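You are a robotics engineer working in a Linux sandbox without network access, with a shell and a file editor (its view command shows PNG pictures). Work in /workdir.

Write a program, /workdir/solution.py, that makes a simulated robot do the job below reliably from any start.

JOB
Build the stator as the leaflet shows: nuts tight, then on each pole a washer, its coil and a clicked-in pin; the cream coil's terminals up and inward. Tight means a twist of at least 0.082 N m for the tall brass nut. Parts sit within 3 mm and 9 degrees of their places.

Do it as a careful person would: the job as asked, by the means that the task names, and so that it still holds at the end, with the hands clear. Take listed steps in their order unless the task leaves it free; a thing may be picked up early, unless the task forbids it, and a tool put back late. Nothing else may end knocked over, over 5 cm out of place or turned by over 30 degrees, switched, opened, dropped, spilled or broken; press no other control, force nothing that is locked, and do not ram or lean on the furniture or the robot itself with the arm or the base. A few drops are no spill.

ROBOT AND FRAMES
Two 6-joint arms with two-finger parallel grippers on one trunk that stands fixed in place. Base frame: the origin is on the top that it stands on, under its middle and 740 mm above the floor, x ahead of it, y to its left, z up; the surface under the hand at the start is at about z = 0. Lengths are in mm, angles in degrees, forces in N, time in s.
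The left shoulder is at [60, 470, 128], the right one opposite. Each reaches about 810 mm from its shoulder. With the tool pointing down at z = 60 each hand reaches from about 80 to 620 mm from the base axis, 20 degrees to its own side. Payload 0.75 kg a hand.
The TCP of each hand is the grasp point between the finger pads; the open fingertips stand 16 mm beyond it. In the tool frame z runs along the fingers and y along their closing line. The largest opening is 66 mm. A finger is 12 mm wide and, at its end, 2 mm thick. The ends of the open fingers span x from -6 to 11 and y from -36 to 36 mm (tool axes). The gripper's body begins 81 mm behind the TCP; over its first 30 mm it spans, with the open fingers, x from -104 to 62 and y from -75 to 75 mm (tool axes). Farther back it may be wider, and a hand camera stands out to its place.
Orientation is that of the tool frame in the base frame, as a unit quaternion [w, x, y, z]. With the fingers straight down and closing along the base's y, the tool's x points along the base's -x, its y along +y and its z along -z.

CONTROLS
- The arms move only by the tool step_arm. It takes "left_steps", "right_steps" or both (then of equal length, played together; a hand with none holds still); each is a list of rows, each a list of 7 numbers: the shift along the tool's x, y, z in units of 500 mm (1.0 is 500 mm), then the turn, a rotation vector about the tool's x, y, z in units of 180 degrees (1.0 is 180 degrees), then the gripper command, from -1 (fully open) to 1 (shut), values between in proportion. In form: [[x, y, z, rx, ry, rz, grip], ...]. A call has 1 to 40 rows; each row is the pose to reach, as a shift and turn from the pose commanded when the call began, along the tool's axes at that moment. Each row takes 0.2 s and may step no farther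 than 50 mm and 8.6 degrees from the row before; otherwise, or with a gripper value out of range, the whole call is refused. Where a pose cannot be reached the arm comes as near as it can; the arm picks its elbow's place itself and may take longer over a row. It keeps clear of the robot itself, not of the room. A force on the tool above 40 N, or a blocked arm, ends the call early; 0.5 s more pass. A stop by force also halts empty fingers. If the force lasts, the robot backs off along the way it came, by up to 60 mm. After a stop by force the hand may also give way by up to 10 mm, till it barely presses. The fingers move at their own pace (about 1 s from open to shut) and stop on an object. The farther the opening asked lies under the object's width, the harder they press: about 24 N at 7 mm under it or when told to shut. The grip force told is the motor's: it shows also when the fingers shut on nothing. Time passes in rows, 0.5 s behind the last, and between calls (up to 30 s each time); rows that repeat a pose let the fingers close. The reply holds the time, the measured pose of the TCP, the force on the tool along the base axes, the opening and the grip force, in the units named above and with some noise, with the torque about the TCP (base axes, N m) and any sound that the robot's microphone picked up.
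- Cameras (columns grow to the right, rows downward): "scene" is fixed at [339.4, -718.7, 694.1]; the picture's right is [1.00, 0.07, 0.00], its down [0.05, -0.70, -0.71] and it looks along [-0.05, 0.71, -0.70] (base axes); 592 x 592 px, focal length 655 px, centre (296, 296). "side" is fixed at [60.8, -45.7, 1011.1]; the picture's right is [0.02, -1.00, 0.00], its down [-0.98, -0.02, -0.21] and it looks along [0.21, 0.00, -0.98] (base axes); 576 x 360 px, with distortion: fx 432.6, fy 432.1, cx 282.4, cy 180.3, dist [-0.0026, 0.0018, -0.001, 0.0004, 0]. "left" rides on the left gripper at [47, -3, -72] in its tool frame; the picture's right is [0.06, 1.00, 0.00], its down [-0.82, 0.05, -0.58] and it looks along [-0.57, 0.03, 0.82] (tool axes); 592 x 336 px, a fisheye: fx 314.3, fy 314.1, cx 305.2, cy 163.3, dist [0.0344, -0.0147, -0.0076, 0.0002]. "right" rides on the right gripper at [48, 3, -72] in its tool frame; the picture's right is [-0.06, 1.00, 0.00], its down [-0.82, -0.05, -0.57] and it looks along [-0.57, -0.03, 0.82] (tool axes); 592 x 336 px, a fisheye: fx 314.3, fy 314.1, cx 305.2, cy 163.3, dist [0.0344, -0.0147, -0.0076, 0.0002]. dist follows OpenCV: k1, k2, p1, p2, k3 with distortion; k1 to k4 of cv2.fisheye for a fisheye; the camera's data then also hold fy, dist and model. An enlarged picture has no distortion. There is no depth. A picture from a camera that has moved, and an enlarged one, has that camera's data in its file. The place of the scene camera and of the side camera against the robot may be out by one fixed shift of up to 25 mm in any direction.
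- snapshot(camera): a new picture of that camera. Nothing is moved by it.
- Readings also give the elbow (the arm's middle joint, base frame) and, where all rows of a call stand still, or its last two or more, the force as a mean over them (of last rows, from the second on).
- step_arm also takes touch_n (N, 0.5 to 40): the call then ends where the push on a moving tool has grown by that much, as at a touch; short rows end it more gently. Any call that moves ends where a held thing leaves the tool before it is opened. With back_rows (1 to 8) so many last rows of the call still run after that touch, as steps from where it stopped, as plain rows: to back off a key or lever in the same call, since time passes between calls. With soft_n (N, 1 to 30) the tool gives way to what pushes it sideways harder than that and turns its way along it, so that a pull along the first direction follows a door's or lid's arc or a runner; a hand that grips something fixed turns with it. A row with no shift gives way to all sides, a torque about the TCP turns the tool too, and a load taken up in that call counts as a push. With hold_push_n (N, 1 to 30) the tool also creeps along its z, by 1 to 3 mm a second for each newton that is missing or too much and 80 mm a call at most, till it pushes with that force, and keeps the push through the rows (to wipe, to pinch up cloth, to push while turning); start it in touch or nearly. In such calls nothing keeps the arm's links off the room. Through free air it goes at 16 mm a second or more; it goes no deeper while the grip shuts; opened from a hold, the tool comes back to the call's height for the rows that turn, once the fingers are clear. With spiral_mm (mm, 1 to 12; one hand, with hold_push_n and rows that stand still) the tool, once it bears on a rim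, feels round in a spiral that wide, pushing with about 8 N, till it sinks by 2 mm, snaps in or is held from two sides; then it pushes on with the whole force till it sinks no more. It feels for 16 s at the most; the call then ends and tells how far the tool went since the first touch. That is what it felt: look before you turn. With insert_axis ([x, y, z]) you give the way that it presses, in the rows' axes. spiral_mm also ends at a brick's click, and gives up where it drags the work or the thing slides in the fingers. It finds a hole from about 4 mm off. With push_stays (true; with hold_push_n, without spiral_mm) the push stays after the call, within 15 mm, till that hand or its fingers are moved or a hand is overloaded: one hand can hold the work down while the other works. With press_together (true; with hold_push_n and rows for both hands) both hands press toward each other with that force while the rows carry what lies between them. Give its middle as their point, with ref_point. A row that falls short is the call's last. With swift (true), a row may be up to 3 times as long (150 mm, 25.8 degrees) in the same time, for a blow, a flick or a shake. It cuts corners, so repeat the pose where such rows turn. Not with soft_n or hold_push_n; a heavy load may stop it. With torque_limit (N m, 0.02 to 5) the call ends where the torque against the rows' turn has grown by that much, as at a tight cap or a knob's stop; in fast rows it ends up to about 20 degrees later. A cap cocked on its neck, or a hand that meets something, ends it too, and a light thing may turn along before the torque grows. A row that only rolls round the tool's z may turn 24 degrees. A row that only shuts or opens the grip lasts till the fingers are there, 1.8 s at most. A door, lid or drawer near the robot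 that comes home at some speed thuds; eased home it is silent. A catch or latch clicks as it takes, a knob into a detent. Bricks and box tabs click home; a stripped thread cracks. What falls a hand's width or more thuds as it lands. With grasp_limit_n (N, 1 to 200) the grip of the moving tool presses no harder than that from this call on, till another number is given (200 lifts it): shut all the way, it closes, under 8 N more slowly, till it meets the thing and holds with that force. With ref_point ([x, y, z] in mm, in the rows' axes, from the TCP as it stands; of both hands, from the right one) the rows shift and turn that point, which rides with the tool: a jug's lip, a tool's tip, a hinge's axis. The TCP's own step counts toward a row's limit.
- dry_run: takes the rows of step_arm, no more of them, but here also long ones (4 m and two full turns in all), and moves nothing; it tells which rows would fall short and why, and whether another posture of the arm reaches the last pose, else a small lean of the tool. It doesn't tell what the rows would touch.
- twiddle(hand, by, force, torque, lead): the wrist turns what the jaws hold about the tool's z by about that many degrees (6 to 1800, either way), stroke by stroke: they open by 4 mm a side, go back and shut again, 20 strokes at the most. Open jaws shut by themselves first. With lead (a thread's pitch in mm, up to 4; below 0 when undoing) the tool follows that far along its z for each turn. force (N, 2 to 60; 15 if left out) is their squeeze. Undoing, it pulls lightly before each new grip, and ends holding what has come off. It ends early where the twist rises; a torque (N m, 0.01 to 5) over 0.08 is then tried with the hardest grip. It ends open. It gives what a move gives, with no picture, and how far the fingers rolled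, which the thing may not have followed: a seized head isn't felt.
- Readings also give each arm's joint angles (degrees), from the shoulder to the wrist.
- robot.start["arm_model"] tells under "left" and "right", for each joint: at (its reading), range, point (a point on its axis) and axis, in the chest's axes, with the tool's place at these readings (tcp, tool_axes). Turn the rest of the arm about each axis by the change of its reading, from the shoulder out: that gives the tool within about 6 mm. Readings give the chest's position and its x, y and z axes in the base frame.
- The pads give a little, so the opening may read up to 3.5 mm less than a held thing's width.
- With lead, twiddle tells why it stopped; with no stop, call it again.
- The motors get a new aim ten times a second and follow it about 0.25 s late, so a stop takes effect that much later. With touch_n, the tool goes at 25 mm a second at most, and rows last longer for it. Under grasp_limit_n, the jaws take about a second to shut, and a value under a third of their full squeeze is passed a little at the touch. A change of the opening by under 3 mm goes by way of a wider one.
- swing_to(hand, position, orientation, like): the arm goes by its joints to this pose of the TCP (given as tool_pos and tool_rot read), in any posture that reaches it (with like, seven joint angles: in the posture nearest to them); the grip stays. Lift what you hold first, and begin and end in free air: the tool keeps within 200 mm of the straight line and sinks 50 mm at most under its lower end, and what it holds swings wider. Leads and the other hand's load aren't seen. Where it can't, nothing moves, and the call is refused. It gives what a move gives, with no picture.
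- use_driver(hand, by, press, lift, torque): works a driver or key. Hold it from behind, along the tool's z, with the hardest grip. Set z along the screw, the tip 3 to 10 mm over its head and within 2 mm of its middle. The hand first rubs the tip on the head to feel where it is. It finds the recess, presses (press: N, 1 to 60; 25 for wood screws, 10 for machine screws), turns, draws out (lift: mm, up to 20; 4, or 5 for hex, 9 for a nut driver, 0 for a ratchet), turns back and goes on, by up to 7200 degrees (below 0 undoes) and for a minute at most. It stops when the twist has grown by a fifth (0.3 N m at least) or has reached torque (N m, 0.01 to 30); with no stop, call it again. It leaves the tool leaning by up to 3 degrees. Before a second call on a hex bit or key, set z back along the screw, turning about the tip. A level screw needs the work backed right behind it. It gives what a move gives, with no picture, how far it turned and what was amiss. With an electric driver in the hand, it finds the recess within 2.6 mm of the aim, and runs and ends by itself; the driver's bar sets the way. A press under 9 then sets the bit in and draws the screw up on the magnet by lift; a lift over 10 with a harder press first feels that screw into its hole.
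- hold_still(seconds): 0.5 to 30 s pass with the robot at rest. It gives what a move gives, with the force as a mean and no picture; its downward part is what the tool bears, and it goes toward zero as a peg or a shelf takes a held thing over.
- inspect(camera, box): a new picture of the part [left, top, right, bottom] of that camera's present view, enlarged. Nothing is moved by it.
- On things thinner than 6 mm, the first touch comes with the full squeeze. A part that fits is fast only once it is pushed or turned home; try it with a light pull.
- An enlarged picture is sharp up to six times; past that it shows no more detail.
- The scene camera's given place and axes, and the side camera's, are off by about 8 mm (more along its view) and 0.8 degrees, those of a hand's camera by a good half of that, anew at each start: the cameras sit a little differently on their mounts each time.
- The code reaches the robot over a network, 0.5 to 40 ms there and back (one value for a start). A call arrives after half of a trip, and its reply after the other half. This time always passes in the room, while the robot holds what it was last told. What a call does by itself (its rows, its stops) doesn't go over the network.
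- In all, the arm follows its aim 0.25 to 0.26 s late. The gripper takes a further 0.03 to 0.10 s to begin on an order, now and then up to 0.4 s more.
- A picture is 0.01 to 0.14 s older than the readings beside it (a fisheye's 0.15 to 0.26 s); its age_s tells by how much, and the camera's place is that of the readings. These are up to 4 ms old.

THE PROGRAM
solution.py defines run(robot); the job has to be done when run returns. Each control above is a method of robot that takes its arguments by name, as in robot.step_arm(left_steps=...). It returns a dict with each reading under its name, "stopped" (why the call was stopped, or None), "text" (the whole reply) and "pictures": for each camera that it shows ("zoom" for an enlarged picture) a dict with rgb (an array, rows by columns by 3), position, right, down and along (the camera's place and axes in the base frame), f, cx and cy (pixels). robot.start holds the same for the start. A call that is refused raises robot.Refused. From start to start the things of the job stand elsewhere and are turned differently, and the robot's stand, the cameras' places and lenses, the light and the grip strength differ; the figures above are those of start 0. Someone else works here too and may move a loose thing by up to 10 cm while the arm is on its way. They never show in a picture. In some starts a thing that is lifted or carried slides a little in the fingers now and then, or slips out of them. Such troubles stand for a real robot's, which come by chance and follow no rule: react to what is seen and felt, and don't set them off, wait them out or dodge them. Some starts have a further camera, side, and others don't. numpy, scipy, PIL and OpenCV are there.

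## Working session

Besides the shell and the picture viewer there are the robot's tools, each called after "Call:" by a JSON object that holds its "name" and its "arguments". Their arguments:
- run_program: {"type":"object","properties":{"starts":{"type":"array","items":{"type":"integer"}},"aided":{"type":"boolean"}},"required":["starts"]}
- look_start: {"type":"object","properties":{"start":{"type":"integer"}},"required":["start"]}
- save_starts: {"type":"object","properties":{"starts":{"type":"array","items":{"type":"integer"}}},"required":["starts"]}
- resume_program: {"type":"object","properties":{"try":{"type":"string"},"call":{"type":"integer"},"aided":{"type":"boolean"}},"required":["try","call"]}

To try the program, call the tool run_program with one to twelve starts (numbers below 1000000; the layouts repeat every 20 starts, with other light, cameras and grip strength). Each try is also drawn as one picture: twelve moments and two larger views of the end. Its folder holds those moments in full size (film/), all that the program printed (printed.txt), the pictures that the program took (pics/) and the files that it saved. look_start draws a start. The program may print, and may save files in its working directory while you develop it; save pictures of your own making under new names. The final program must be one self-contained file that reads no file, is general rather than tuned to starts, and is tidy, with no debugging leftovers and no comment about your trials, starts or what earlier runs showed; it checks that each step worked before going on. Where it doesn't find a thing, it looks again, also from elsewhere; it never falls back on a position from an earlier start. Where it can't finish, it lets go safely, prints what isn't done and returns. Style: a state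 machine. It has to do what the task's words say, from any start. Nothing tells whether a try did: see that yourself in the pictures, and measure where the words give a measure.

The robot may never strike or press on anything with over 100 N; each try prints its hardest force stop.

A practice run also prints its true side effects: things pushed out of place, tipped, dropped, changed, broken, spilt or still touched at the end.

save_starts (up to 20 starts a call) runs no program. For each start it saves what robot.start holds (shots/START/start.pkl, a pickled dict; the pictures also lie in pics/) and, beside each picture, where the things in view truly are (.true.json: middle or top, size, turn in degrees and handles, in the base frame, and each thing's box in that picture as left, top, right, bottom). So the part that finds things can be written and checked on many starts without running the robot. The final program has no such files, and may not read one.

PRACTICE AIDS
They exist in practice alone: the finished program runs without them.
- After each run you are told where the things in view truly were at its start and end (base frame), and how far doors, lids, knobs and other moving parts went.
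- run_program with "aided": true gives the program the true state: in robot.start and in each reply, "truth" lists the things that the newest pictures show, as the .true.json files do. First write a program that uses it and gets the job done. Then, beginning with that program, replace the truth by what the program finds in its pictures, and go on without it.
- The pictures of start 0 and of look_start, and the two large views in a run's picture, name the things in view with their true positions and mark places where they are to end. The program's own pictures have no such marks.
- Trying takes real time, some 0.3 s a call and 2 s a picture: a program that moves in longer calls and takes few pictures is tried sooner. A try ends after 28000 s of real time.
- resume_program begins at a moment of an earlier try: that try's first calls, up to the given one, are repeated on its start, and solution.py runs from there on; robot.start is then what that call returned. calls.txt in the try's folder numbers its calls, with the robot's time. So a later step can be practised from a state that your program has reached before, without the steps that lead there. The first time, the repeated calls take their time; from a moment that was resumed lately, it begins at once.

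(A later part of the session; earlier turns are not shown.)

```bash
cd /workdir; cat src/f_arm.py src/i_kit.py
```

```text
# ---------------------------------------------------------------------------------------------
# One arm: moves that allow for its soft, sticky joints, and pictures from its hand.
# ---------------------------------------------------------------------------------------------

STIFFNESS = np.array([2.6, 4.6, 4.2, 1.55, 2.2, 0.15])  # N m for a degree
DROOP = np.array([0, 0.18, 0.09, 0.5, 0.55, 0])  # degrees for a N m of the arm's own weight
FRICTION = np.array([0.15, 1.1, 0.45, 0.2, 0.22, 0.22])  # degrees that an order leads a moving joint
RIPPLE = np.array([0.09, 0.15, 0.25, 0.17, 0.2, 0.17])  # degrees by which that lead varies
HEAVY = np.array([0, 1, 1, 0, 0, 0])  # joints that creep on under a lead
STRENGTH = 11.4  # N m that the shoulder can be trusted to lift
JOINT_SETS = np.array(list(itertools.product((0, 1), repeat=6)), float)
ROW_UNITS = np.repeat([500.0, 180.0], 3)
FINGER_X, FINGER_Z, OPEN = 3.0, 15.0, 66.0
PAD = np.array([2.5, 0.0, 10.0])


class Stuck(Exception):
    """A step cannot go on as planned."""


def finger_corners(width, back=-60.0):
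    """Corners of both fingers in the tool's frame, from their tips back to z = back."""
    tip = np.array([[-2, 0, FINGER_Z], [8, 0, FINGER_Z], [8, 1.6, FINGER_Z], [-2, 1.6, FINGER_Z]])
    slope = np.array([[-0.37, 0.1, -1], [0.2, 0.1, -1], [0.2, 0.44, -1], [-0.37, 0.44, -1]])
    corners = np.vstack([tip, tip + slope * (FINGER_Z - back)]) + [0, width / 2, 0]
    return corners, corners * [1, -1, 1]


class Arm:
    def __init__(self, robot, side):
        self.robot, self.side, self.links = robot, side, Links(robot.start, side)
        self.clicks, self.tried = 0, []
        self.note(robot.start)
        self.lens = View(robot.start["pictures"][side])
        self.told_mount = inv(self.links.tool(self.q)) @ self.lens.pose
        self.offset, self.mount = np.zeros(6), self.told_mount
        self.order, self.in_step, self.opening = self.q.copy(), False, OPEN
        self.weight, self.balance, self.leads = 0.0, PAD, np.array([-FRICTION, FRICTION])

    def note(self, reply):
        self.q = self.links.read(reply, self.side)
        self.width = reply[self.side + "_grip_width"]
        self.force, self.moment = np.array(reply[self.side + "_force"]), np.array(reply[self.side + "_moment"])
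        self.stopped = reply["stopped"] or ("out of reach" if "out of reach" in reply["text"] else None)
        self.clicks += any(sound in reply["text"].partition("heard:")[2][:60] for sound in ("snap", "click"))

    def confirm(self):
        if self.stopped:
            raise Stuck(f"the {self.side} arm was stopped: {self.stopped}")

    def twist(self, readings=3):
        """The torque against a turn about the tool's z, as the mean of some readings at rest."""
        total = 0.0
        for _ in range(readings):
            self.note(self.robot.hold_still(seconds=0.5))
            total -= self.moment @ self.links.tool(self.q)[:3, 2]
        return total / readings

    def pose(self, q=None):
        return self.links.tool((self.q if q is None else q) + self.offset)

    def solve(self, pose):
        q, spare = self.links.solve(pose)
        return q - self.offset, spare

    def own_torques(self, q):
        """What the arm's own weight asks of each joint, in N m; the shoulder's is negative."""
        axes, places, pose = self.links.chain(q)
        masses = [(places[..., 1:3, :].mean(-2), 0.8, 2), (places[..., 2:4, :].mean(-2), 0.75, 3),
                  (pose[..., :3, :] @ (-12, 0, -125, 1), 0.95, 6)]
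        return sum((axes * np.cross(at[..., None, :] - places, UP)).sum(-1) * (np.arange(6) < n) * kg * 9.81e-3
                   for at, kg, n in masses)

    def rest_order(self, q, force=(0, 0, 0)):
        """The order that holds the joints at q in the middle of their friction, pushing with a force."""
        axes, places, pose = self.links.chain(q)
        loads = [(PAD, force), (self.balance, UP * self.weight)]
        torques = sum(axes * np.cross(carry(pose, at) - places, load) for at, load in loads).sum(1) * 1e-3
        return q + self.own_torques(q) * DROOP + torques / STIFFNESS

    def lead(self, way, q):
        """By how much the orders must lead joints that move this way (-1 to 1; 0 stays) at these readings.
        The shoulder's friction grows with its load."""
        grown = np.ones(6)
        grown[1] = np.clip(0.55 - 0.075 * self.own_torques(q)[1], 0.7, 1.12)
        return self.leads.mean(0) + way * grown * np.diff(self.leads, axis=0)[0] / 2

    def learn_leads(self, way, order):
        """Learns from where the joints have come to rest under an order."""
        lacking = order - self.rest_order(self.q) - self.lead(way, self.q)
        for row, sign in zip(self.leads, (-1, 1)):
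            row[:] = np.clip(row + 0.35 * lacking * (way == sign), sign * FRICTION - 2.5 * RIPPLE, sign * FRICTION + 2.5 * RIPPLE)

    def play(self, orders, **options):
        """Sends joint orders, one a row, with more rows put in where a step would be too long."""
        fine = [self.order]
        for order in orders:
            step = gap(self.links.tool(fine[-1]), self.links.tool(order))
            count = int(max(norm(step[:3]) / 46, norm(step[3:]) / 8)) + 1
            if np.array_equal(order[:5], fine[-1][:5]):
                count = int(abs(order[5] - fine[-1][5]) / 23.5) + 1
            fine += list(np.linspace(fine[-1], order, count + 1)[1:])
        poses = self.links.tool(np.array(fine))
        first = 0
        while first < len(fine) - 1:
            rows = []
            for pose in poses[first + 1:first + 41]:
                rows.append(np.r_[gap(poses[first], pose) / ROW_UNITS, 1 - self.opening / (OPEN / 2)].tolist())
                if np.abs(rows[-1][:6]).max() > 0.9 or norm(rows[-1][3:6]) > 0.9:
                    break
            first += len(rows)
            self.note(self.robot.step_arm(**{self.side + "_steps": rows}, **options))
            self.order = fine[first]
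            if self.stopped:
                self.lose_step()
                return False
        return True

    def lose_step(self):
        """After a move that the robot ended or made by itself, its standing order is only a guess."""
        self.order, self.in_step = self.rest_order(self.q), False

    def regain_step(self):
        """In free air: gives the robot an absolute order, on which later rows can build."""
        order = self.rest_order(self.q)
        pose = self.links.tool(order)
        self.note(self.robot.swing_to(
            hand=self.side, position=pose[:3, 3].tolist(), like=np.insert(order, 2, 0).tolist(),
            orientation=np.roll(Rotation.from_matrix(pose[:3, :3]).as_quat(), 1).tolist()))
        self.order, self.in_step = order, True

    def follow(self, path, rest=True, force=(0, 0, 0), **options):
        """Leads the joints along a path of readings, a row for each, and lets them come to rest."""
        path = np.array(path)
        ways = np.tanh(np.diff(path, axis=0, prepend=[self.q]) / 0.03)
        orders = [self.rest_order(q, force) + self.lead(way, q) for q, way in zip(path, ways)]
        orders += [orders[-1]] * 2
        if rest:
            orders.append(self.rest_order(path[-1]) + self.lead(0.3 * ways[-1], path[-1]))
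        return self.play(orders, **options)

    def line(self, goal, pace=20.0, **options):
        """A straight move of the tool, by `pace` mm a row."""
        start = self.pose()
        step = gap(start, goal)
        count = int(max(norm(step[:3]) / pace, norm(step[3:]) / min(6, pace / 2))) + 1
        poses = np.array([start @ nudge(step * k / count) for k in range(1, count + 1)])
        return self.follow(self.solve(poses)[0], **options)

    def miss(self, goal, point, slack, axes):
        """How far a point of the tool is off its goal, in units of slack, and its slope by the joints."""
        pose = self.pose()
        slope = self.links.jacobian(self.q + self.offset)
        slope[:3] += np.cross(slope[3:].T, pose[:3, :3] @ point).T * RAD
        miss = np.r_[carry(goal, point) - carry(pose, point), pose[:3, :3] @ gap(pose, goal)[3:]]
        weigh = np.kron(np.eye(2), axes.T) / np.array(slack)[:, None]
        return weigh @ miss, weigh @ slope

    def surest_step(self, miss, slope, caution=1.0):
        """The joint step that closes a miss with as little as may be of the joints' stick and slip."""
        slopes = slope * JOINT_SETS[1:, None]
        normal = slopes.transpose(0, 2, 1) @ slopes + 0.02 * np.eye(6)
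        steps = np.linalg.solve(normal, (miss @ slopes)[..., None])[..., 0]
        cost = norm(steps @ slope.T - miss) ** 2 + caution * JOINT_SETS[1:] @ (RIPPLE ** 2 * (slope ** 2).sum(0) + 0.05)
        return steps[cost.argmin()]

    def inch(self, goal, point, slack, axes=np.eye(3), force=None, caution=1.0, rows=1):
        """A short move towards a goal by few joints: in free air, or pushing on with a force."""
        step = self.surest_step(*self.miss(goal, point, slack, axes), caution)
        way, push = np.sign(step), np.zeros(3) if force is None else force
        orders = [self.rest_order(self.q + step * k / rows, push) + self.lead(way, self.q) for k in range(1, rows + 1)]
        orders += orders[-1:]
        if force is not None:
            return self.play(orders)
        if self.play(orders + [orders[-1], orders[-1] - 0.7 * way * FRICTION * HEAVY]):
            self.learn_leads(way, orders[-1])
        return not self.stopped

    def relax(self):
        """Takes the strain off the joints, so that they stay where they are."""
        self.play([self.rest_order(self.q) + self.lead(0, self.q)])

    def settle(self, goal, point=PAD, slack=(0.6, 0.6, 0.6, 1, 1, 1), axes=np.eye(3), rounds=12):
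        """Inches on until the point lies within slack of its goal; the slack grows a little with each try."""
        for k in range(rounds):
            if np.abs(self.miss(goal, point, slack, axes)[0]).max() < 1 + 0.05 * k:
                return True
            if not self.inch(goal, point, slack, axes, caution=0.15):
                break
        return False

    def roll(self, angle, pace=23.0, **options):
        """Turns the tool about its own z by the last joint alone."""
        rolls = np.linspace(0, angle, int(abs(angle) / pace) + 2)[1:] * self.links.sign
        return self.play(self.order + rolls[:, None] * np.eye(6)[5], **options)

    def feel(self, way):
        """Lets a held part that bears on a rim feel for its hole, pressing along a direction of the room."""
        axis = self.links.tool(self.order)[:3, :3].T @ way
        self.play([self.order] * 3, hold_push_n=5, spiral_mm=3, insert_axis=axis.tolist())
        self.lose_step()

    def fingers(self, opening, **options):
        self.opening = float(np.clip(opening, 0, OPEN))
        self.play([self.order] * 2, **options)

    def look(self, points, margin=0.0):
        """A picture from the hand, enlarged on these points of the room and so many mm round them."""
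        pose = self.pose() @ self.mount
        points = carry(inv(pose), points)
        pixels = self.lens.project(np.vstack([points + [x, y, 0] for x, y in lattice(*[(-margin, margin)] * 2)]))
        side = int(np.clip(np.ptp(pixels, axis=0).max(), 56, self.lens.size.min()))
        corner = np.clip((pixels.min(0) + pixels.max(0) - side) / 2, 0, self.lens.size - side).astype(int)
        view = View(self.robot.inspect(camera=self.side, box=np.r_[corner, corner + side].tolist())["pictures"]["zoom"])
        view.pose, view.q = pose, self.q
        self.mask_fingers(view)
        return view

    def mask_fingers(self, view, margin=0.6):
        mask = np.zeros(view.rgb.shape[:2], np.uint8)
        for corners in finger_corners(self.width):
            rim = np.linspace(corners[:4], corners[4:], 25)
            rim = carry(inv(self.mount), np.linspace(rim, np.roll(rim, 1, 1), 4).reshape(-1, 3))
            pixels = np.clip(view.project(rim[rim[:, 2] > 8]), -20000, 20000)
            cv2.fillConvexPoly(mask, cv2.convexHull(np.round(pixels).astype(np.int32)), 1)
        view.free = cv2.distanceTransform(1 - mask, cv2.DIST_L2, 3) > 1.5 + margin * view.f[0] / 90


# ---------------------------------------------------------------------------------------------
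# The kinds of part: how each looks, rests, is held and goes in. Then the steps of the leaflet.
# ---------------------------------------------------------------------------------------------

OUTWARD = np.array([1.0, 0.0, 0.0])
ALONG_X, ALONG_Y, ANY_TILT = turn(z=90), EYE, np.arange(0, 360, 7.5)


class Hold:
    """A point of a part between the pads, the closing line, the width there and how deep the point lies.
    It has a grip for each tilt about that line and each side of the camera. A hold with a use serves
    only for that, on the seat. One that scrapes needs the fingertips down on the table."""

    def __init__(self, point, line, width, depth, cost=0.0, beside=PAD[0], use=None, scrapes=False,
                 tilts=ANY_TILT, sides=(0, 180)):
        self.width, self.cost, self.use, self.scrapes = width, cost, use, scrapes
        self.grips = [shift(*point) @ line @ turn(z=side) @ turn(y=tilt) @ shift(-beside, 0, depth - FINGER_Z)
                      for side in sides for tilt in tilts]


class Way:
    """How a part goes to its seat: against `out`, led by its point `tip`, engaged over the last `entry` mm.
    aim: the slack in mm and degrees where it enters; home: how many mm short it may stay; push: N at the end;
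    engaged: mm after which it stays on by itself; feels: whether it may feel for its hole."""

    def __init__(self, out, tip, entry, aim, home, push, engaged=2.5, feels=False):
        self.out, self.tip, self.entry, self.aim = out, -tip * out, entry, aim
        self.home, self.push, self.engaged, self.feels = home, push, engaged, feels

    def at(self, seat, depth):
        return seat @ shift(*depth * self.out)


class Kind:
    """rests: poses on a level support, the usual one first; it can be set down in those of `stands`.
    tint: ranges of hue, saturation and brightness; turns and flips: its symmetries."""

    def __init__(self, name, shape, blocks, holds, way, rests, stands, tint,
                 turns=1, flips=False, lookalikes=1, weight=0.0):
        self.name, self.shape, self.blocks, self.way = name, shape, blocks, way
        self.rests, self.stands, self.tint, self.weight = rests, [rests[k] for k in stands], tint, weight
        self.twins = np.array([turn(z=360 * k / turns) @ turn(x=180 * flip)
                               for flip in range(1 + flips) for k in range(turns)])
        self.lookalikes = [turn(z=360 * k / lookalikes) for k in range(1, lookalikes)]
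        self.corners = np.vstack([block.corners() for block in blocks])
        self.middle = blocks[0].pose[:3, 3] if len(blocks) < 3 else np.zeros(3)
        self.size = norm(self.corners - self.middle).max()
        pairs = [(grip, hold) for hold in holds for grip in hold.grips
                 if clearance(carry(grip, finger_points(hold.width + 2.5))[None], blocks)[0] > 0.3]
        self.grips, self.holds = np.array([grip for grip, _ in pairs]), [hold for _, hold in pairs]

    def stances(self, rest, step):
        """The rest turned in steps about the upright, but for turns that look the same."""
        poses = []
        for yaw in np.arange(0, 360, step):
            pose = turn(z=yaw) @ rest
            if not any(np.abs(other @ self.twins - pose).max((1, 2)).min() < 1e-6 for other in poses):
                poses.append(pose)
        return poses

    def nearest_twin(self, pose, like):
        poses = pose @ self.twins
        return poses[(poses[:, :3, :3] * like[:3, :3]).sum((1, 2)).argmax()]


class Part:
    def __init__(self, kind, pose):
        self.kind, self.pose, self.seat = kind, pose, None
        self.set_downs, self.fast, self.snug, self.twists = 0, kind not in (NUT, PIN), False, []

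    def blocks(self):
        return [block.moved(self.pose) for block in self.kind.blocks]


class Seat:
    """A part's place, in the core's frame or else in the fixture's."""

    def __init__(self, kind, place, on_core=False):
        self.kind, self.place, self.on_core = kind, place, on_core
        self.part, self.done, self.tries = None, False, 0


def coil_kind(name, flange, winding, bulge, height, tint, terminals=False):
    return Kind(name, coil_shape(flange, winding, bulge, terminals),
                [Block(EYE, (COIL_T / 2, 18.4, height))] + [Block(shift(-8.8, 0, 18), (1.5, 9, 3.6))] * terminals,
                [Hold((x, 0, 0), ALONG_Y, 37.0, 2.5) for x in (-2.5, 2.5)] + [Hold((0, 0, 0), ALONG_X, COIL_T, 1.5, 3)],
                Way(OUTWARD, COIL_T / 2, 32.4, (1.5, 0.8, 0.45, 1.5, 2, 2), 0.9, 5, engaged=13),
                [shift(z=height), shift(z=COIL_T / 2) @ turn(y=-90), shift(z=18.5) @ turn(x=90)]
                + [shift(z=COIL_T / 2) @ turn(y=90), shift(z=18.5) @ turn(x=-90)] * terminals, [0, 1], tint,
                turns=2 - terminals, flips=not terminals, lookalikes=1 + terminals)


# The heavy core is held near its middle, with each finger nested in the corner between a pole and the hub.
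CORE = Kind("core", core_shape(),
            [Block(turn(z=a) @ shift(x), (half, wide, 6)) for a in POLES for x, half, wide in ((14, 14, 20.3), (45, 17, 9.55))],
            [Hold(carry(turn(z=a), (-18.5, 0, 2.75)), turn(z=a), width, 3.25, cost, tilts=[180 - lean], sides=[0])
             for a in POLES for lean, width, cost in ((7.5, 61.3, 0.6), (15, 62, 0), (22.5, 63, 0), (30, 64.3, 0.8))],
            Way(UP, 6, STUD_Z - POLE_Z + 6, (0.4, 0.4, 1.5, 0.7, 0.7, 0.8), 1.5, 3),
            [shift(z=6)], [0], None, lookalikes=5, weight=5.2)
NUT = Kind("nut", nut_shape(), [Block(turn(z=a), (6, 3.46, 6)) for a in (0, 60, 120)],
           [Hold((0, 0, 1), ALONG_X, 12.0, 2.5), Hold((0, 0, 0), ALONG_Y, 13.9, 1.5, 4),
            Hold((0, 0, 2), ALONG_X, 12.0, 3.5, beside=0, use="screw", tilts=[180]),
            Hold((0, 0, 0), ALONG_X, 12.0, 4.5, use="tighten", tilts=[180])],
           Way(UP, 6, STUD_Z - CORE_Z, (0.45, 0.45, 1.3, 1.2, 1.2, 5), 1.5, 0, feels=True),
           [shift(z=6), shift(z=6) @ turn(y=90)], [0], ((33, 55), (0.42, 1), (0.2, 9)), turns=6, flips=True)
WASHER = Kind("washer", washer_shape(), [Block(EYE, (WASHER_T / 2, 17.3, 13.3))],
              [Hold((0, 0, z), ALONG_Y, 34.6, 2, z / 5) for z in (0, 3)]
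              + [Hold((4.5, 0, 0), ALONG_Y, 34.6, 2, use="push")]
              + [Hold((0, 0, 0), ALONG_Y, 34.6, 0, 4, corner, scrapes=True, tilts=90 + way * np.arange(30, 60, 7.5), sides=[0])
                 for corner, way in ((8, -1), (-2, 1))],
              Way(OUTWARD, WASHER_T / 2, POLE_TIP - POLE_ROOT, (1.5, 0.8, 0.45, 1.5, 2, 2), 2.3, 3, engaged=8),
              [shift(z=18.5), shift(z=WASHER_T / 2) @ turn(y=90)], [1], ((-25, 12), (0.33, 1), (0.15, 9)), turns=2, flips=True)
CREAM = coil_kind("cream coil", (18.0, 14.4), (18.6, 14.6), 0.9, 14.45, ((27, 58), (0.09, 0.33), (0.85, 9)), True)
COPPER = coil_kind("copper coil", (18.5, 14.8), (17.95, 14.2), 0.0, 14.95, ((13, 27), (0.42, 1), (0.25, 9)))
GREEN = coil_kind("green coil", (18.45, 14.7), (18.6, 15.15), 1.25, 15.1, ((100, 170), (0.3, 1), (0.15, 9)))
PIN = Kind("pin", pin_shape(), [post(6, 0, PIN_HEAD), post(2, -PIN_SHANK, 0)],
           [Hold((0, 0, 5.3), ALONG_Y, 12.0, 1.5), Hold((0, 0, 7), ALONG_Y, 12.0, 1, 1),
            Hold((0, 0, -7), ALONG_Y, 4.0, 1.5, 2, tilts=range(-45, 46, 15)),
            Hold((0, 0, PIN_HEAD), ALONG_Y, 0.0, -1.8, use="push", tilts=(172.5, 180, 187.5))],
           Way(UP, PIN_SHANK, PIN_SHANK, (0.35, 0.35, 1.2, 1.5, 1.5, 5), 1.5, 22, feels=True),
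           [shift(z=PIN_SHANK), shift(z=6) @ turn(y=90), shift(z=PIN_HEAD) @ turn(x=180)], [1, 2],
           ((37, 58), (0.5, 1), (0.3, 9)), turns=24)
PICKUP = Kind("pickup", pickup_shape(), [Block(shift(z=13.5), (6.45, 8.9, 13.5)), Block(shift(z=1.5), (6.5, 19, 1.5))],
              [Hold((0, 0, 17.5), ALONG_Y, 17.9, 1.5)],
              Way(UP, 0, DOWEL_Z - PLATE_Z, (0.35, 0.35, 1.2, 1, 1.5, 1), 1.8, 9, feels=True),
              [EYE, shift(z=6.5) @ turn(y=90)], [0], ((-180, 180), (0, 0.4), (0, 0.62)), turns=2)
KINDS = [GREEN, COPPER, WASHER, CREAM, NUT, PIN, CORE, PICKUP]
COILS = (CREAM, COPPER, GREEN)
RIVALS = {NUT: PIN, PIN: NUT}  # alike in colour and size


def leaflet_steps():
    def on_poles(kind, poles, radius, height=0.0):
        return [Seat(kind, turn(z=angle) @ shift(radius, 0, height), on_core=True) for angle in poles]

    coil_radius = POLE_ROOT + WASHER_T + COIL_T / 2
    return [[Seat(CORE, shift(z=POLE_Z))],
            [Seat(NUT, turn(z=angle) @ shift(STUD_RADIUS, 0, CORE_Z + 6)) for angle in STUDS],
            on_poles(WASHER, POLES, POLE_ROOT + WASHER_T / 2),
            on_poles(CREAM, POLES[:1], coil_radius),
            on_poles(COPPER, POLES[1:3], coil_radius),
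            on_poles(GREEN, POLES[3:], coil_radius),
            on_poles(PIN, POLES, PIN_RADIUS, 6),
            [Seat(PICKUP, shift(DOWEL_RADIUS, 0, PLATE_Z))]]
```

```bash
cd /workdir; cat src/j_bench.py
```

```text
# ---------------------------------------------------------------------------------------------
# The bench: what is known to stand on it, and how things are found in pictures.
# ---------------------------------------------------------------------------------------------

LEAFLET_HALF, LEAFLET_LEAN, RACK_Z = 215.0, 25.0, 13.0
WOOD = ((24, 38), (0.3, 1), (0.35, 9))
SURE = 0.5  # share of a shape's edges that must be seen for it to count as found


def leaning(foot, half):
    """A board that leans away from the robot on this foot line."""
    return Block(foot @ turn(y=LEAFLET_LEAN) @ shift(50, 0, 170), (50, half, 170))


def resting(pose, about=None, shifts=(1.5, 1.5, 0.8), turns=(1.5, 1.5, 4)):
    """The doubt about a pose that lies level: in the room's axes, about its origin or another point."""
    return spread(shifts, turns, inv(pose) @ shift(*(pose[:3, 3] if about is None else about)))


def within(tones, tint):
    return np.all([(tones[..., k] >= low) & (tones[..., k] <= high) for k, (low, high) in enumerate(tint)], 0)


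def chart(views, layer, xs, ys, z):
    """A map at the height z of some layer of the pictures, each cell from the one that sees it most steeply."""
    cells = np.stack(np.broadcast_arrays(xs[:, None], ys, z), -1).astype(float)
    best, out = np.zeros(cells.shape[:2]), np.zeros(cells.shape[:2], np.float32)
    for view in views:
        pixels = view.pixels(cells)
        steep = view.shows(pixels, 15) * unit(view.pose[:3, 3] - cells)[..., 2]
        values = layer(view, lambda image: cv2.remap(np.float32(image), np.float32(pixels), None, cv2.INTER_LINEAR))
        out, best = np.where(steep > best, values, out), np.maximum(steep, best)
    return out


def blobs(view, kind, mask):
    """The patches in a mask that are about a kind's size: how well each is seen, and its ray in the room."""
    scale = view.f[0] / view.pose[2, 3]
    if kind is not WASHER:
        mask = cv2.morphologyEx(mask, cv2.MORPH_OPEN, np.ones((int(2 * scale) + 1,) * 2, np.uint8))
    mask = cv2.morphologyEx(mask, cv2.MORPH_CLOSE, np.ones((int(3 * scale) + 1,) * 2, np.uint8))
    _, _, boxes, middles = cv2.connectedComponentsWithStats(mask)
    for box, middle in zip(boxes[1:], middles[1:]):
        ray = view.pose[:3, :3] @ view.rays(middle)
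        area = box[4] / (ray[2] * scale * kind.size) ** 2
        whole = view.shows(middle + lattice((-1, 1), (-1, 1)) * kind.size * scale * 0.5).mean()
        if 0.05 < area < 5 and whole > 0.5:
            yield -ray[2] * whole * min(area, 0.5) ** 0.3, ray


def agreement(view, kind, pose, mask):
    """Up to 1, as a mask is set within the part's outline and clear round it."""
    inside = np.zeros_like(mask)
    cv2.fillConvexPoly(inside, cv2.convexHull(np.int32(view.pixels(carry(pose, kind.shape.samples[::3, :3])))), 1)
    around = cv2.dilate(inside, np.ones((int(5 * view.f[0] / view.pose[2, 3]) * 2 + 1,) * 2, np.uint8)) > inside
    contrast = mask[inside > 0].sum() / (inside.sum() + 1) - 1.5 * mask[around].sum() / (around.sum() + 1)
    side_on = 1 - (unit(pose[:3, 3] - view.pose[:3, 3]) @ pose[:3, 0]) ** 2  # a coil's flange hides its winding
    usual = 0.2 if kind is WASHER else 0.4 * max(side_on, 0.3) if kind in COILS else 0.4
    return np.clip(0.3 + contrast / usual, 0, 1)


class Bench:
    def __init__(self, arms):
        self.arms, self.parts, self.racks, self.false_finds, self.hints = arms, [], [], [], {}
        self.fixture, self.core, self.clutter = None, None, 75.0
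        self.leaflet, self.boards = None, [leaning(shift(400), 900)]

    def seat_pose(self, seat):
        return (self.core.pose if seat.on_core else self.fixture) @ seat.place

    def furniture(self):
        fixture = [] if self.fixture is None else [block.moved(self.fixture) for block in FIXTURE_BLOCKS]
        return TRUNK + self.boards + self.racks + fixture

    def blocks(self, skip=None):
        return self.furniture() + [block for part in self.parts if part is not skip for block in part.blocks()]

    def blockers(self, point, skip=None, reach=65.0):
        """The shapes that may hide something near a point."""
        shapes = [(part.kind.shape, part.pose) for part in self.parts
                  if part is not skip and norm(part.pose[:3, 3] - point) < part.kind.size + reach]
        for rack in self.racks:
            if rack.distance(point) < 10:
                slab = Shape(1)
                slab.solid(oblong(*rack.half[:2]), -rack.half[2], rack.half[2])
                shapes.append((slab, rack.pose))
        return shapes + [(FIXTURE, self.fixture)] * int(norm(self.fixture[:3, 3] - point) < 140)

    def grounds(self, point):
        """Heights of the level tops on which a thing at this place may lie."""
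        tops = self.racks + [block.moved(self.fixture) for block in FIXTURE_BLOCKS[:3]]
        tops += self.core.blocks() if self.core else []
        sure, maybe = 0.0, []
        for block in tops:
            top, off = block.pose[2, 3] + block.half[2], block.distance(np.r_[point[:2], block.pose[2, 3]])
            sure = max(sure, top) if off < -2 else sure
            maybe += [top] * int(off < 4)
        return [top for top in [0.0] + maybe if top >= sure]

    def find_leaflet(self, views):
        """Its foot is the long line behind the fixture at which the picture gets lighter."""
        def rise(view, lookup):
            light = cv2.blur(lookup(np.log(view.rgb.mean(2) + 8)), (3, 3))
            return np.pad(np.clip(light[6:] - light[:-6], -0.2, 0.2), ((3, 3), (0, 0)))

        xs, ys = self.fixture[0, 3] + np.arange(66, 300, 2.0), self.fixture[1, 3] + np.arange(-400, 400, 2.0)
        rises, best = chart(views, rise, xs, ys, 3.0), 0.08
        for yaw in np.arange(-10, 10.5):
            rows = np.arange(len(xs))[:, None] - np.tan(yaw * RAD) * (np.arange(len(ys)) - len(ys) / 2)
            lines = cv2.blur(rises[np.clip(np.round(rows).astype(int), 0, len(xs) - 1), np.arange(len(ys))],
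                             (int(LEAFLET_HALF - 5), 3), borderType=cv2.BORDER_CONSTANT)
            row, column = np.unravel_index(lines.argmax(), lines.shape)
            if lines.max() > best:
                best, self.leaflet = lines.max(), shift(xs[0] + 2 * rows[row, column], ys[column]) @ turn(z=yaw)
        if self.leaflet is not None:
            beyond = [leaning(shift(470, self.fixture[1, 3] + side * 730), 300) for side in (1, -1)]
            self.boards = [leaning(self.leaflet, LEAFLET_HALF), leaning(shift(680), 900), *beyond]

    def blind_spot(self, views):
        """The middle of the largest stretch of open bench that none of these pictures shows well, or None."""
        cells = lattice(np.arange(40, 600, 8), self.fixture[1, 3] + np.arange(-350, 351, 8), [10])
        blocks = self.furniture() + [post(110, 0, 30, *arm.links.shoulder[:2]) for arm in self.arms]
        blind = np.min([block.distance(cells) for block in blocks], 0) > 0
        if self.leaflet is not None:
            blind &= carry(inv(self.leaflet), cells)[:, 0] < 20
        for view in views:
            blind &= ~view.shows(view.pixels(cells), 25) | (unit(view.pose[:3, 3] - cells)[:, 2] < 0.7)
        cells = cells[blind]
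        return cells[(norm(cells - cells[:, None]) < 70).sum(1).argmax()] if len(cells) else None

    def find_racks(self, views):
        xs, ys = np.arange(0, 640, 2.0), self.fixture[1, 3] + np.arange(-420, 380, 2.0)
        wood = chart(views, lambda view, lookup: lookup(within(self.tones(view), WOOD)), xs, ys, RACK_Z) > 0.5
        wood = cv2.morphologyEx(np.uint8(wood), cv2.MORPH_CLOSE, np.ones((6, 6), np.uint8))
        wood = cv2.morphologyEx(wood, cv2.MORPH_OPEN, cv2.getStructuringElement(cv2.MORPH_ELLIPSE, (11, 11)))
        for contour in cv2.findContours(wood, cv2.RETR_EXTERNAL, cv2.CHAIN_APPROX_SIMPLE)[0]:
            (column, row), (wide, long), angle = cv2.minAreaRect(contour)
            if max(wide, long) > 40:
                pose = shift(xs[0] + 2 * row, ys[0] + 2 * column, RACK_Z / 2) @ turn(z=-angle)
                self.racks.append(Block(pose, (long + 1, wide + 1, RACK_Z / 2)))

    def tones(self, view):
        """Hue, saturation and brightness against the table's own colour; brightness is -1 off the bench."""
        if view.tones is None:
            eye = view.pose[:3, 3]
            rays = view.rays(np.stack(np.meshgrid(*(np.arange(1, n, 3) for n in view.size)), -1)) @ view.pose[:3, :3].T
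            points = eye + rays * (eye[2] / np.maximum(-rays[..., 2:], 0.05))
            bench = (np.abs(points[..., :2] - [320, self.fixture[1, 3]]) < [340, 480]).all(-1)
            for block in [post(110, -1, 1, *arm.links.shoulder[:2]) for arm in self.arms] + TRUNK[:1]:
                bench &= block.distance(points) > 0.1
            if self.leaflet is not None:
                back = inv(self.leaflet @ turn(y=LEAFLET_LEAN))
                start, ends = carry(back, eye), carry(back, points)
                hits = start + (ends - start) * (start[0] / np.minimum(start[0] - ends[..., :1], -1e-6))
                bench &= (ends[..., 0] < 0) | (np.abs(hits[..., 1]) > LEAFLET_HALF)
            bench = view.free & (cv2.resize(np.uint8(bench), view.size.tolist()) > 0)
            image = cv2.GaussianBlur(view.rgb, (0, 0), 1).astype(np.float32)
            view.tones = cv2.cvtColor(image / np.float32(np.median(image[bench | ~bench.any()], 0) + 1), cv2.COLOR_RGB2HSV)
            view.tones[..., 0] = wrap(view.tones[..., 0])
            view.tones[~bench, 2] = -1
        return view.tones

    def tinted(self, view, kind):
        """Where a picture has a kind's tint and no known part accounts for it."""
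        tones, scale = self.tones(view).copy(), view.f[0] / view.pose[2, 3]
        if kind is PICKUP:
            around = cv2.medianBlur(np.uint8(np.clip(np.abs(tones[..., 2]) * 100, 20, 255)), int(25 * scale) * 2 + 1)
            tones[..., 2] *= 100 / around
        mask = np.uint8(within(tones, kind.tint))
        for part in self.parts:
            for block in part.blocks() if part.kind is not CORE else ():
                corners = carry(inv(view.pose), Block(block.pose, block.half + 1.5).corners())
                if corners[:, 2].min() > 20:
                    cv2.fillConvexPoly(mask, cv2.convexHull(np.int32(view.project(corners))), 0)
        return mask

    def recognise(self, view, kind, guesses, reach, skip=None):
        """The best fit of a kind near guesses that all lie level in the same way, told from its lookalikes."""
        blockers = self.blockers(guesses[0][:3, 3], skip)
        fit = locate(view, kind.shape, guesses, resting(guesses[0]), reach, blockers)
        if fit.quality > SURE - 0.15:
            others = [locate(view, kind.shape, [fit.pose @ twin], spread(0.7, 1), 0, blockers) for twin in kind.lookalikes]
            fit = max([fit] + others, key=lambda fit: fit.quality)
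        return fit

    def propped(self, view, fit, skip=None):
        """A fit of the core, bettered if it rests with one side on something."""
        if fit.quality < SURE + 0.2:
            guesses = [fit.pose @ turn(z=way) @ shift(-55) @ turn(y=-tilt) @ shift(55) @ turn(z=-way)
                       for way in range(0, 360, 36) for tilt in (8, 16)]
            blockers = self.blockers(fit.pose[:3, 3], skip)
            near = locate(view, CORE.shape, guesses, spread(4, 4), 16, blockers, tries=5)
            others = [locate(view, CORE.shape, [near.pose @ twin], spread(0.7, 1), 0, blockers) for twin in CORE.lookalikes]
            fit = max([fit, near] + others, key=lambda fit: fit.quality)
        return fit

    def mistaken(self, view, kind, fit, skip=None):
        """Whether a rival kind suits the place of a doubtful fit better."""
        if kind not in RIVALS or not SURE - 0.1 < fit.quality < 0.85:
            return False
        ray = unit(carry(fit.pose, kind.middle) - view.pose[:3, 3])
        return self.identify(view, RIVALS[kind], ray, 5, skip).quality > fit.quality

    def identify(self, view, kind, ray, reach, skip=None):
        """The best fit of a kind that rests somewhere along a ray; unusual rests count for less."""
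        eye, best = view.pose[:3, 3], Fit(EYE)
        for k, rest in enumerate(kind.rests):
            for top in (0.0, BASE_Z, RACK_Z, PLATE_Z, BOSS_Z, CORE_Z):
                point = eye + ray * (top + carry(rest, kind.middle)[2] - eye[2]) / ray[2]
                in_slot = kind is WASHER and k == 0
                if top == 0 if in_slot else np.abs(np.array(self.grounds(point)) - top).min() < 2:
                    guesses = [shift(*(point - carry(pose, kind.middle))) @ pose for pose in kind.stances(rest, 15)]
                    fit = self.recognise(view, kind, guesses, reach, skip)
                    fit.quality *= 0.9 ** min(k, 2) * min(1.0, fit.share + 0.15)
                    best = fit if fit.quality > best.quality else best
            if best.quality > 0.8:
                break
        return best

    def sweep_for_core(self, view, close):
        view = view.around(view.size / 2, view.size)
        pixels = lattice(*[np.linspace(0.17, 0.83, 4) * size for size in view.size])
        rays = view.rays(pixels) @ view.pose[:3, :3].T
        points = view.pose[:3, 3] + rays * ((6 - view.pose[2, 3]) / np.minimum(rays[:, 2:], -0.3))
        guesses = [shift(*point) @ turn(z=yaw) for point in points for yaw in np.arange(0, 72, 9)]
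        fit = self.recognise(view, CORE, guesses, 60)
        return self.propped(view, fit) if close else fit

    def sightings(self, kind, views, most):
        """Fits of a kind wherever these pictures suggest one, each with its picture."""
        if kind is CORE:
            fits = [self.sweep_for_core(view, len(views) == 1) for view in views]
            return [(fit, view) for fit, view in zip(fits, views) if fit.share > 0.6]
        masks = {view: self.tinted(view, kind) for view in views}
        patches = [(worth, ray, view) for view in views for worth, ray in blobs(view, kind, masks[view])]
        sightings, sure = [], np.zeros((0, 3))
        for _, ray, view in sorted(patches, key=lambda patch: -patch[0])[:most]:
            if (norm(np.cross(sure - view.pose[:3, 3], ray)) > 0.7 * kind.size).all():
                pixel, scale = view.pixels(view.pose[:3, 3] + ray), view.f[0] / (view.pose[2, 3] - CORE_Z)
                near = view.around(pixel, scale * (1.6 * kind.size + 12))
                fit = self.identify(near, kind, ray, 0.45 * kind.size + 2)
                if self.mistaken(near, kind, fit):
                    continue
                sightings.append((fit, view))
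                if fit.quality * agreement(view, kind, fit.pose, masks[view]) > SURE + 0.22:
                    sure = np.vstack([sure, carry(fit.pose, kind.middle)])
        return sightings

    def is_new(self, kind, pose):
        point = carry(pose, kind.middle)
        taken = clearance(point[None, None], [block for part in self.parts for block in part.blocks()])[0] < 3
        return not taken and sum(other is kind and norm(point - at) < 8 for other, at in self.false_finds) < 2

    def discover(self, kind, views, wanted):
        """Adds up to so many parts of a kind that these pictures show and that were not known.
        The best sighting that is too doubtful is kept as a hint."""
        sightings, found = self.sightings(kind, views, 10 * wanted + 16), []
        self.hints.pop(kind, None)
        while len(found) < wanted:
            sightings = [(fit, view) for fit, view in sightings if fit.quality > 0.2 and self.is_new(kind, fit.pose)]
            if not sightings:
                break
            masks = {view: kind.tint and self.tinted(view, kind) for view in {view for _, view in sightings}}
            worth = [fit.quality * (agreement(view, kind, fit.pose, masks[view]) if kind.tint else 1)
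                     for fit, view in sightings]
            pose = sightings[np.argmax(worth)][0].pose
            if max(worth) <= SURE:
                self.hints[kind] = pose[:3, 3]
                break
            found.append(Part(kind, pose))
            found[-1].q=max(worth)
            self.add(found[-1])
        return found

    def add(self, part):
        """A washer that stands on edge near the table tells of a rack round its foot."""
        self.parts.append(part)
        foot = np.r_[part.pose[:2, 3], RACK_Z / 2]
        if part.kind is WASHER and abs(part.pose[2, 2]) > 0.9 and all(rack.distance(foot) > 0 for rack in self.racks):
            self.racks.append(Block(shift(*foot) @ turn(z=heading(part.pose[:, 0])), (17, 22, RACK_Z / 2)))

    def examine(self, view, part):
        """Where a close picture shows a loose part that was last seen about there, or None."""
        kind, middle = part.kind, carry(part.pose, part.kind.middle)
        guesses = [shift(*middle) @ turn(z=yaw) @ shift(*-middle) @ part.pose for yaw in (0, -12, 12, -24, 24)]
        fit = self.recognise(view, kind, guesses, 9, part)
        if fit.quality < SURE + 0.2:
            other = self.identify(view, kind, unit(middle - view.pose[:3, 3]), 14, part)
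            fit = other if other.quality > fit.quality else fit
        fit = self.propped(view, fit, part) if kind is CORE else fit
        if fit.quality > SURE and fit.share > 0.4 and not self.mistaken(view, kind, fit, part):
            return kind.nearest_twin(fit.pose, part.pose)
        return None
```

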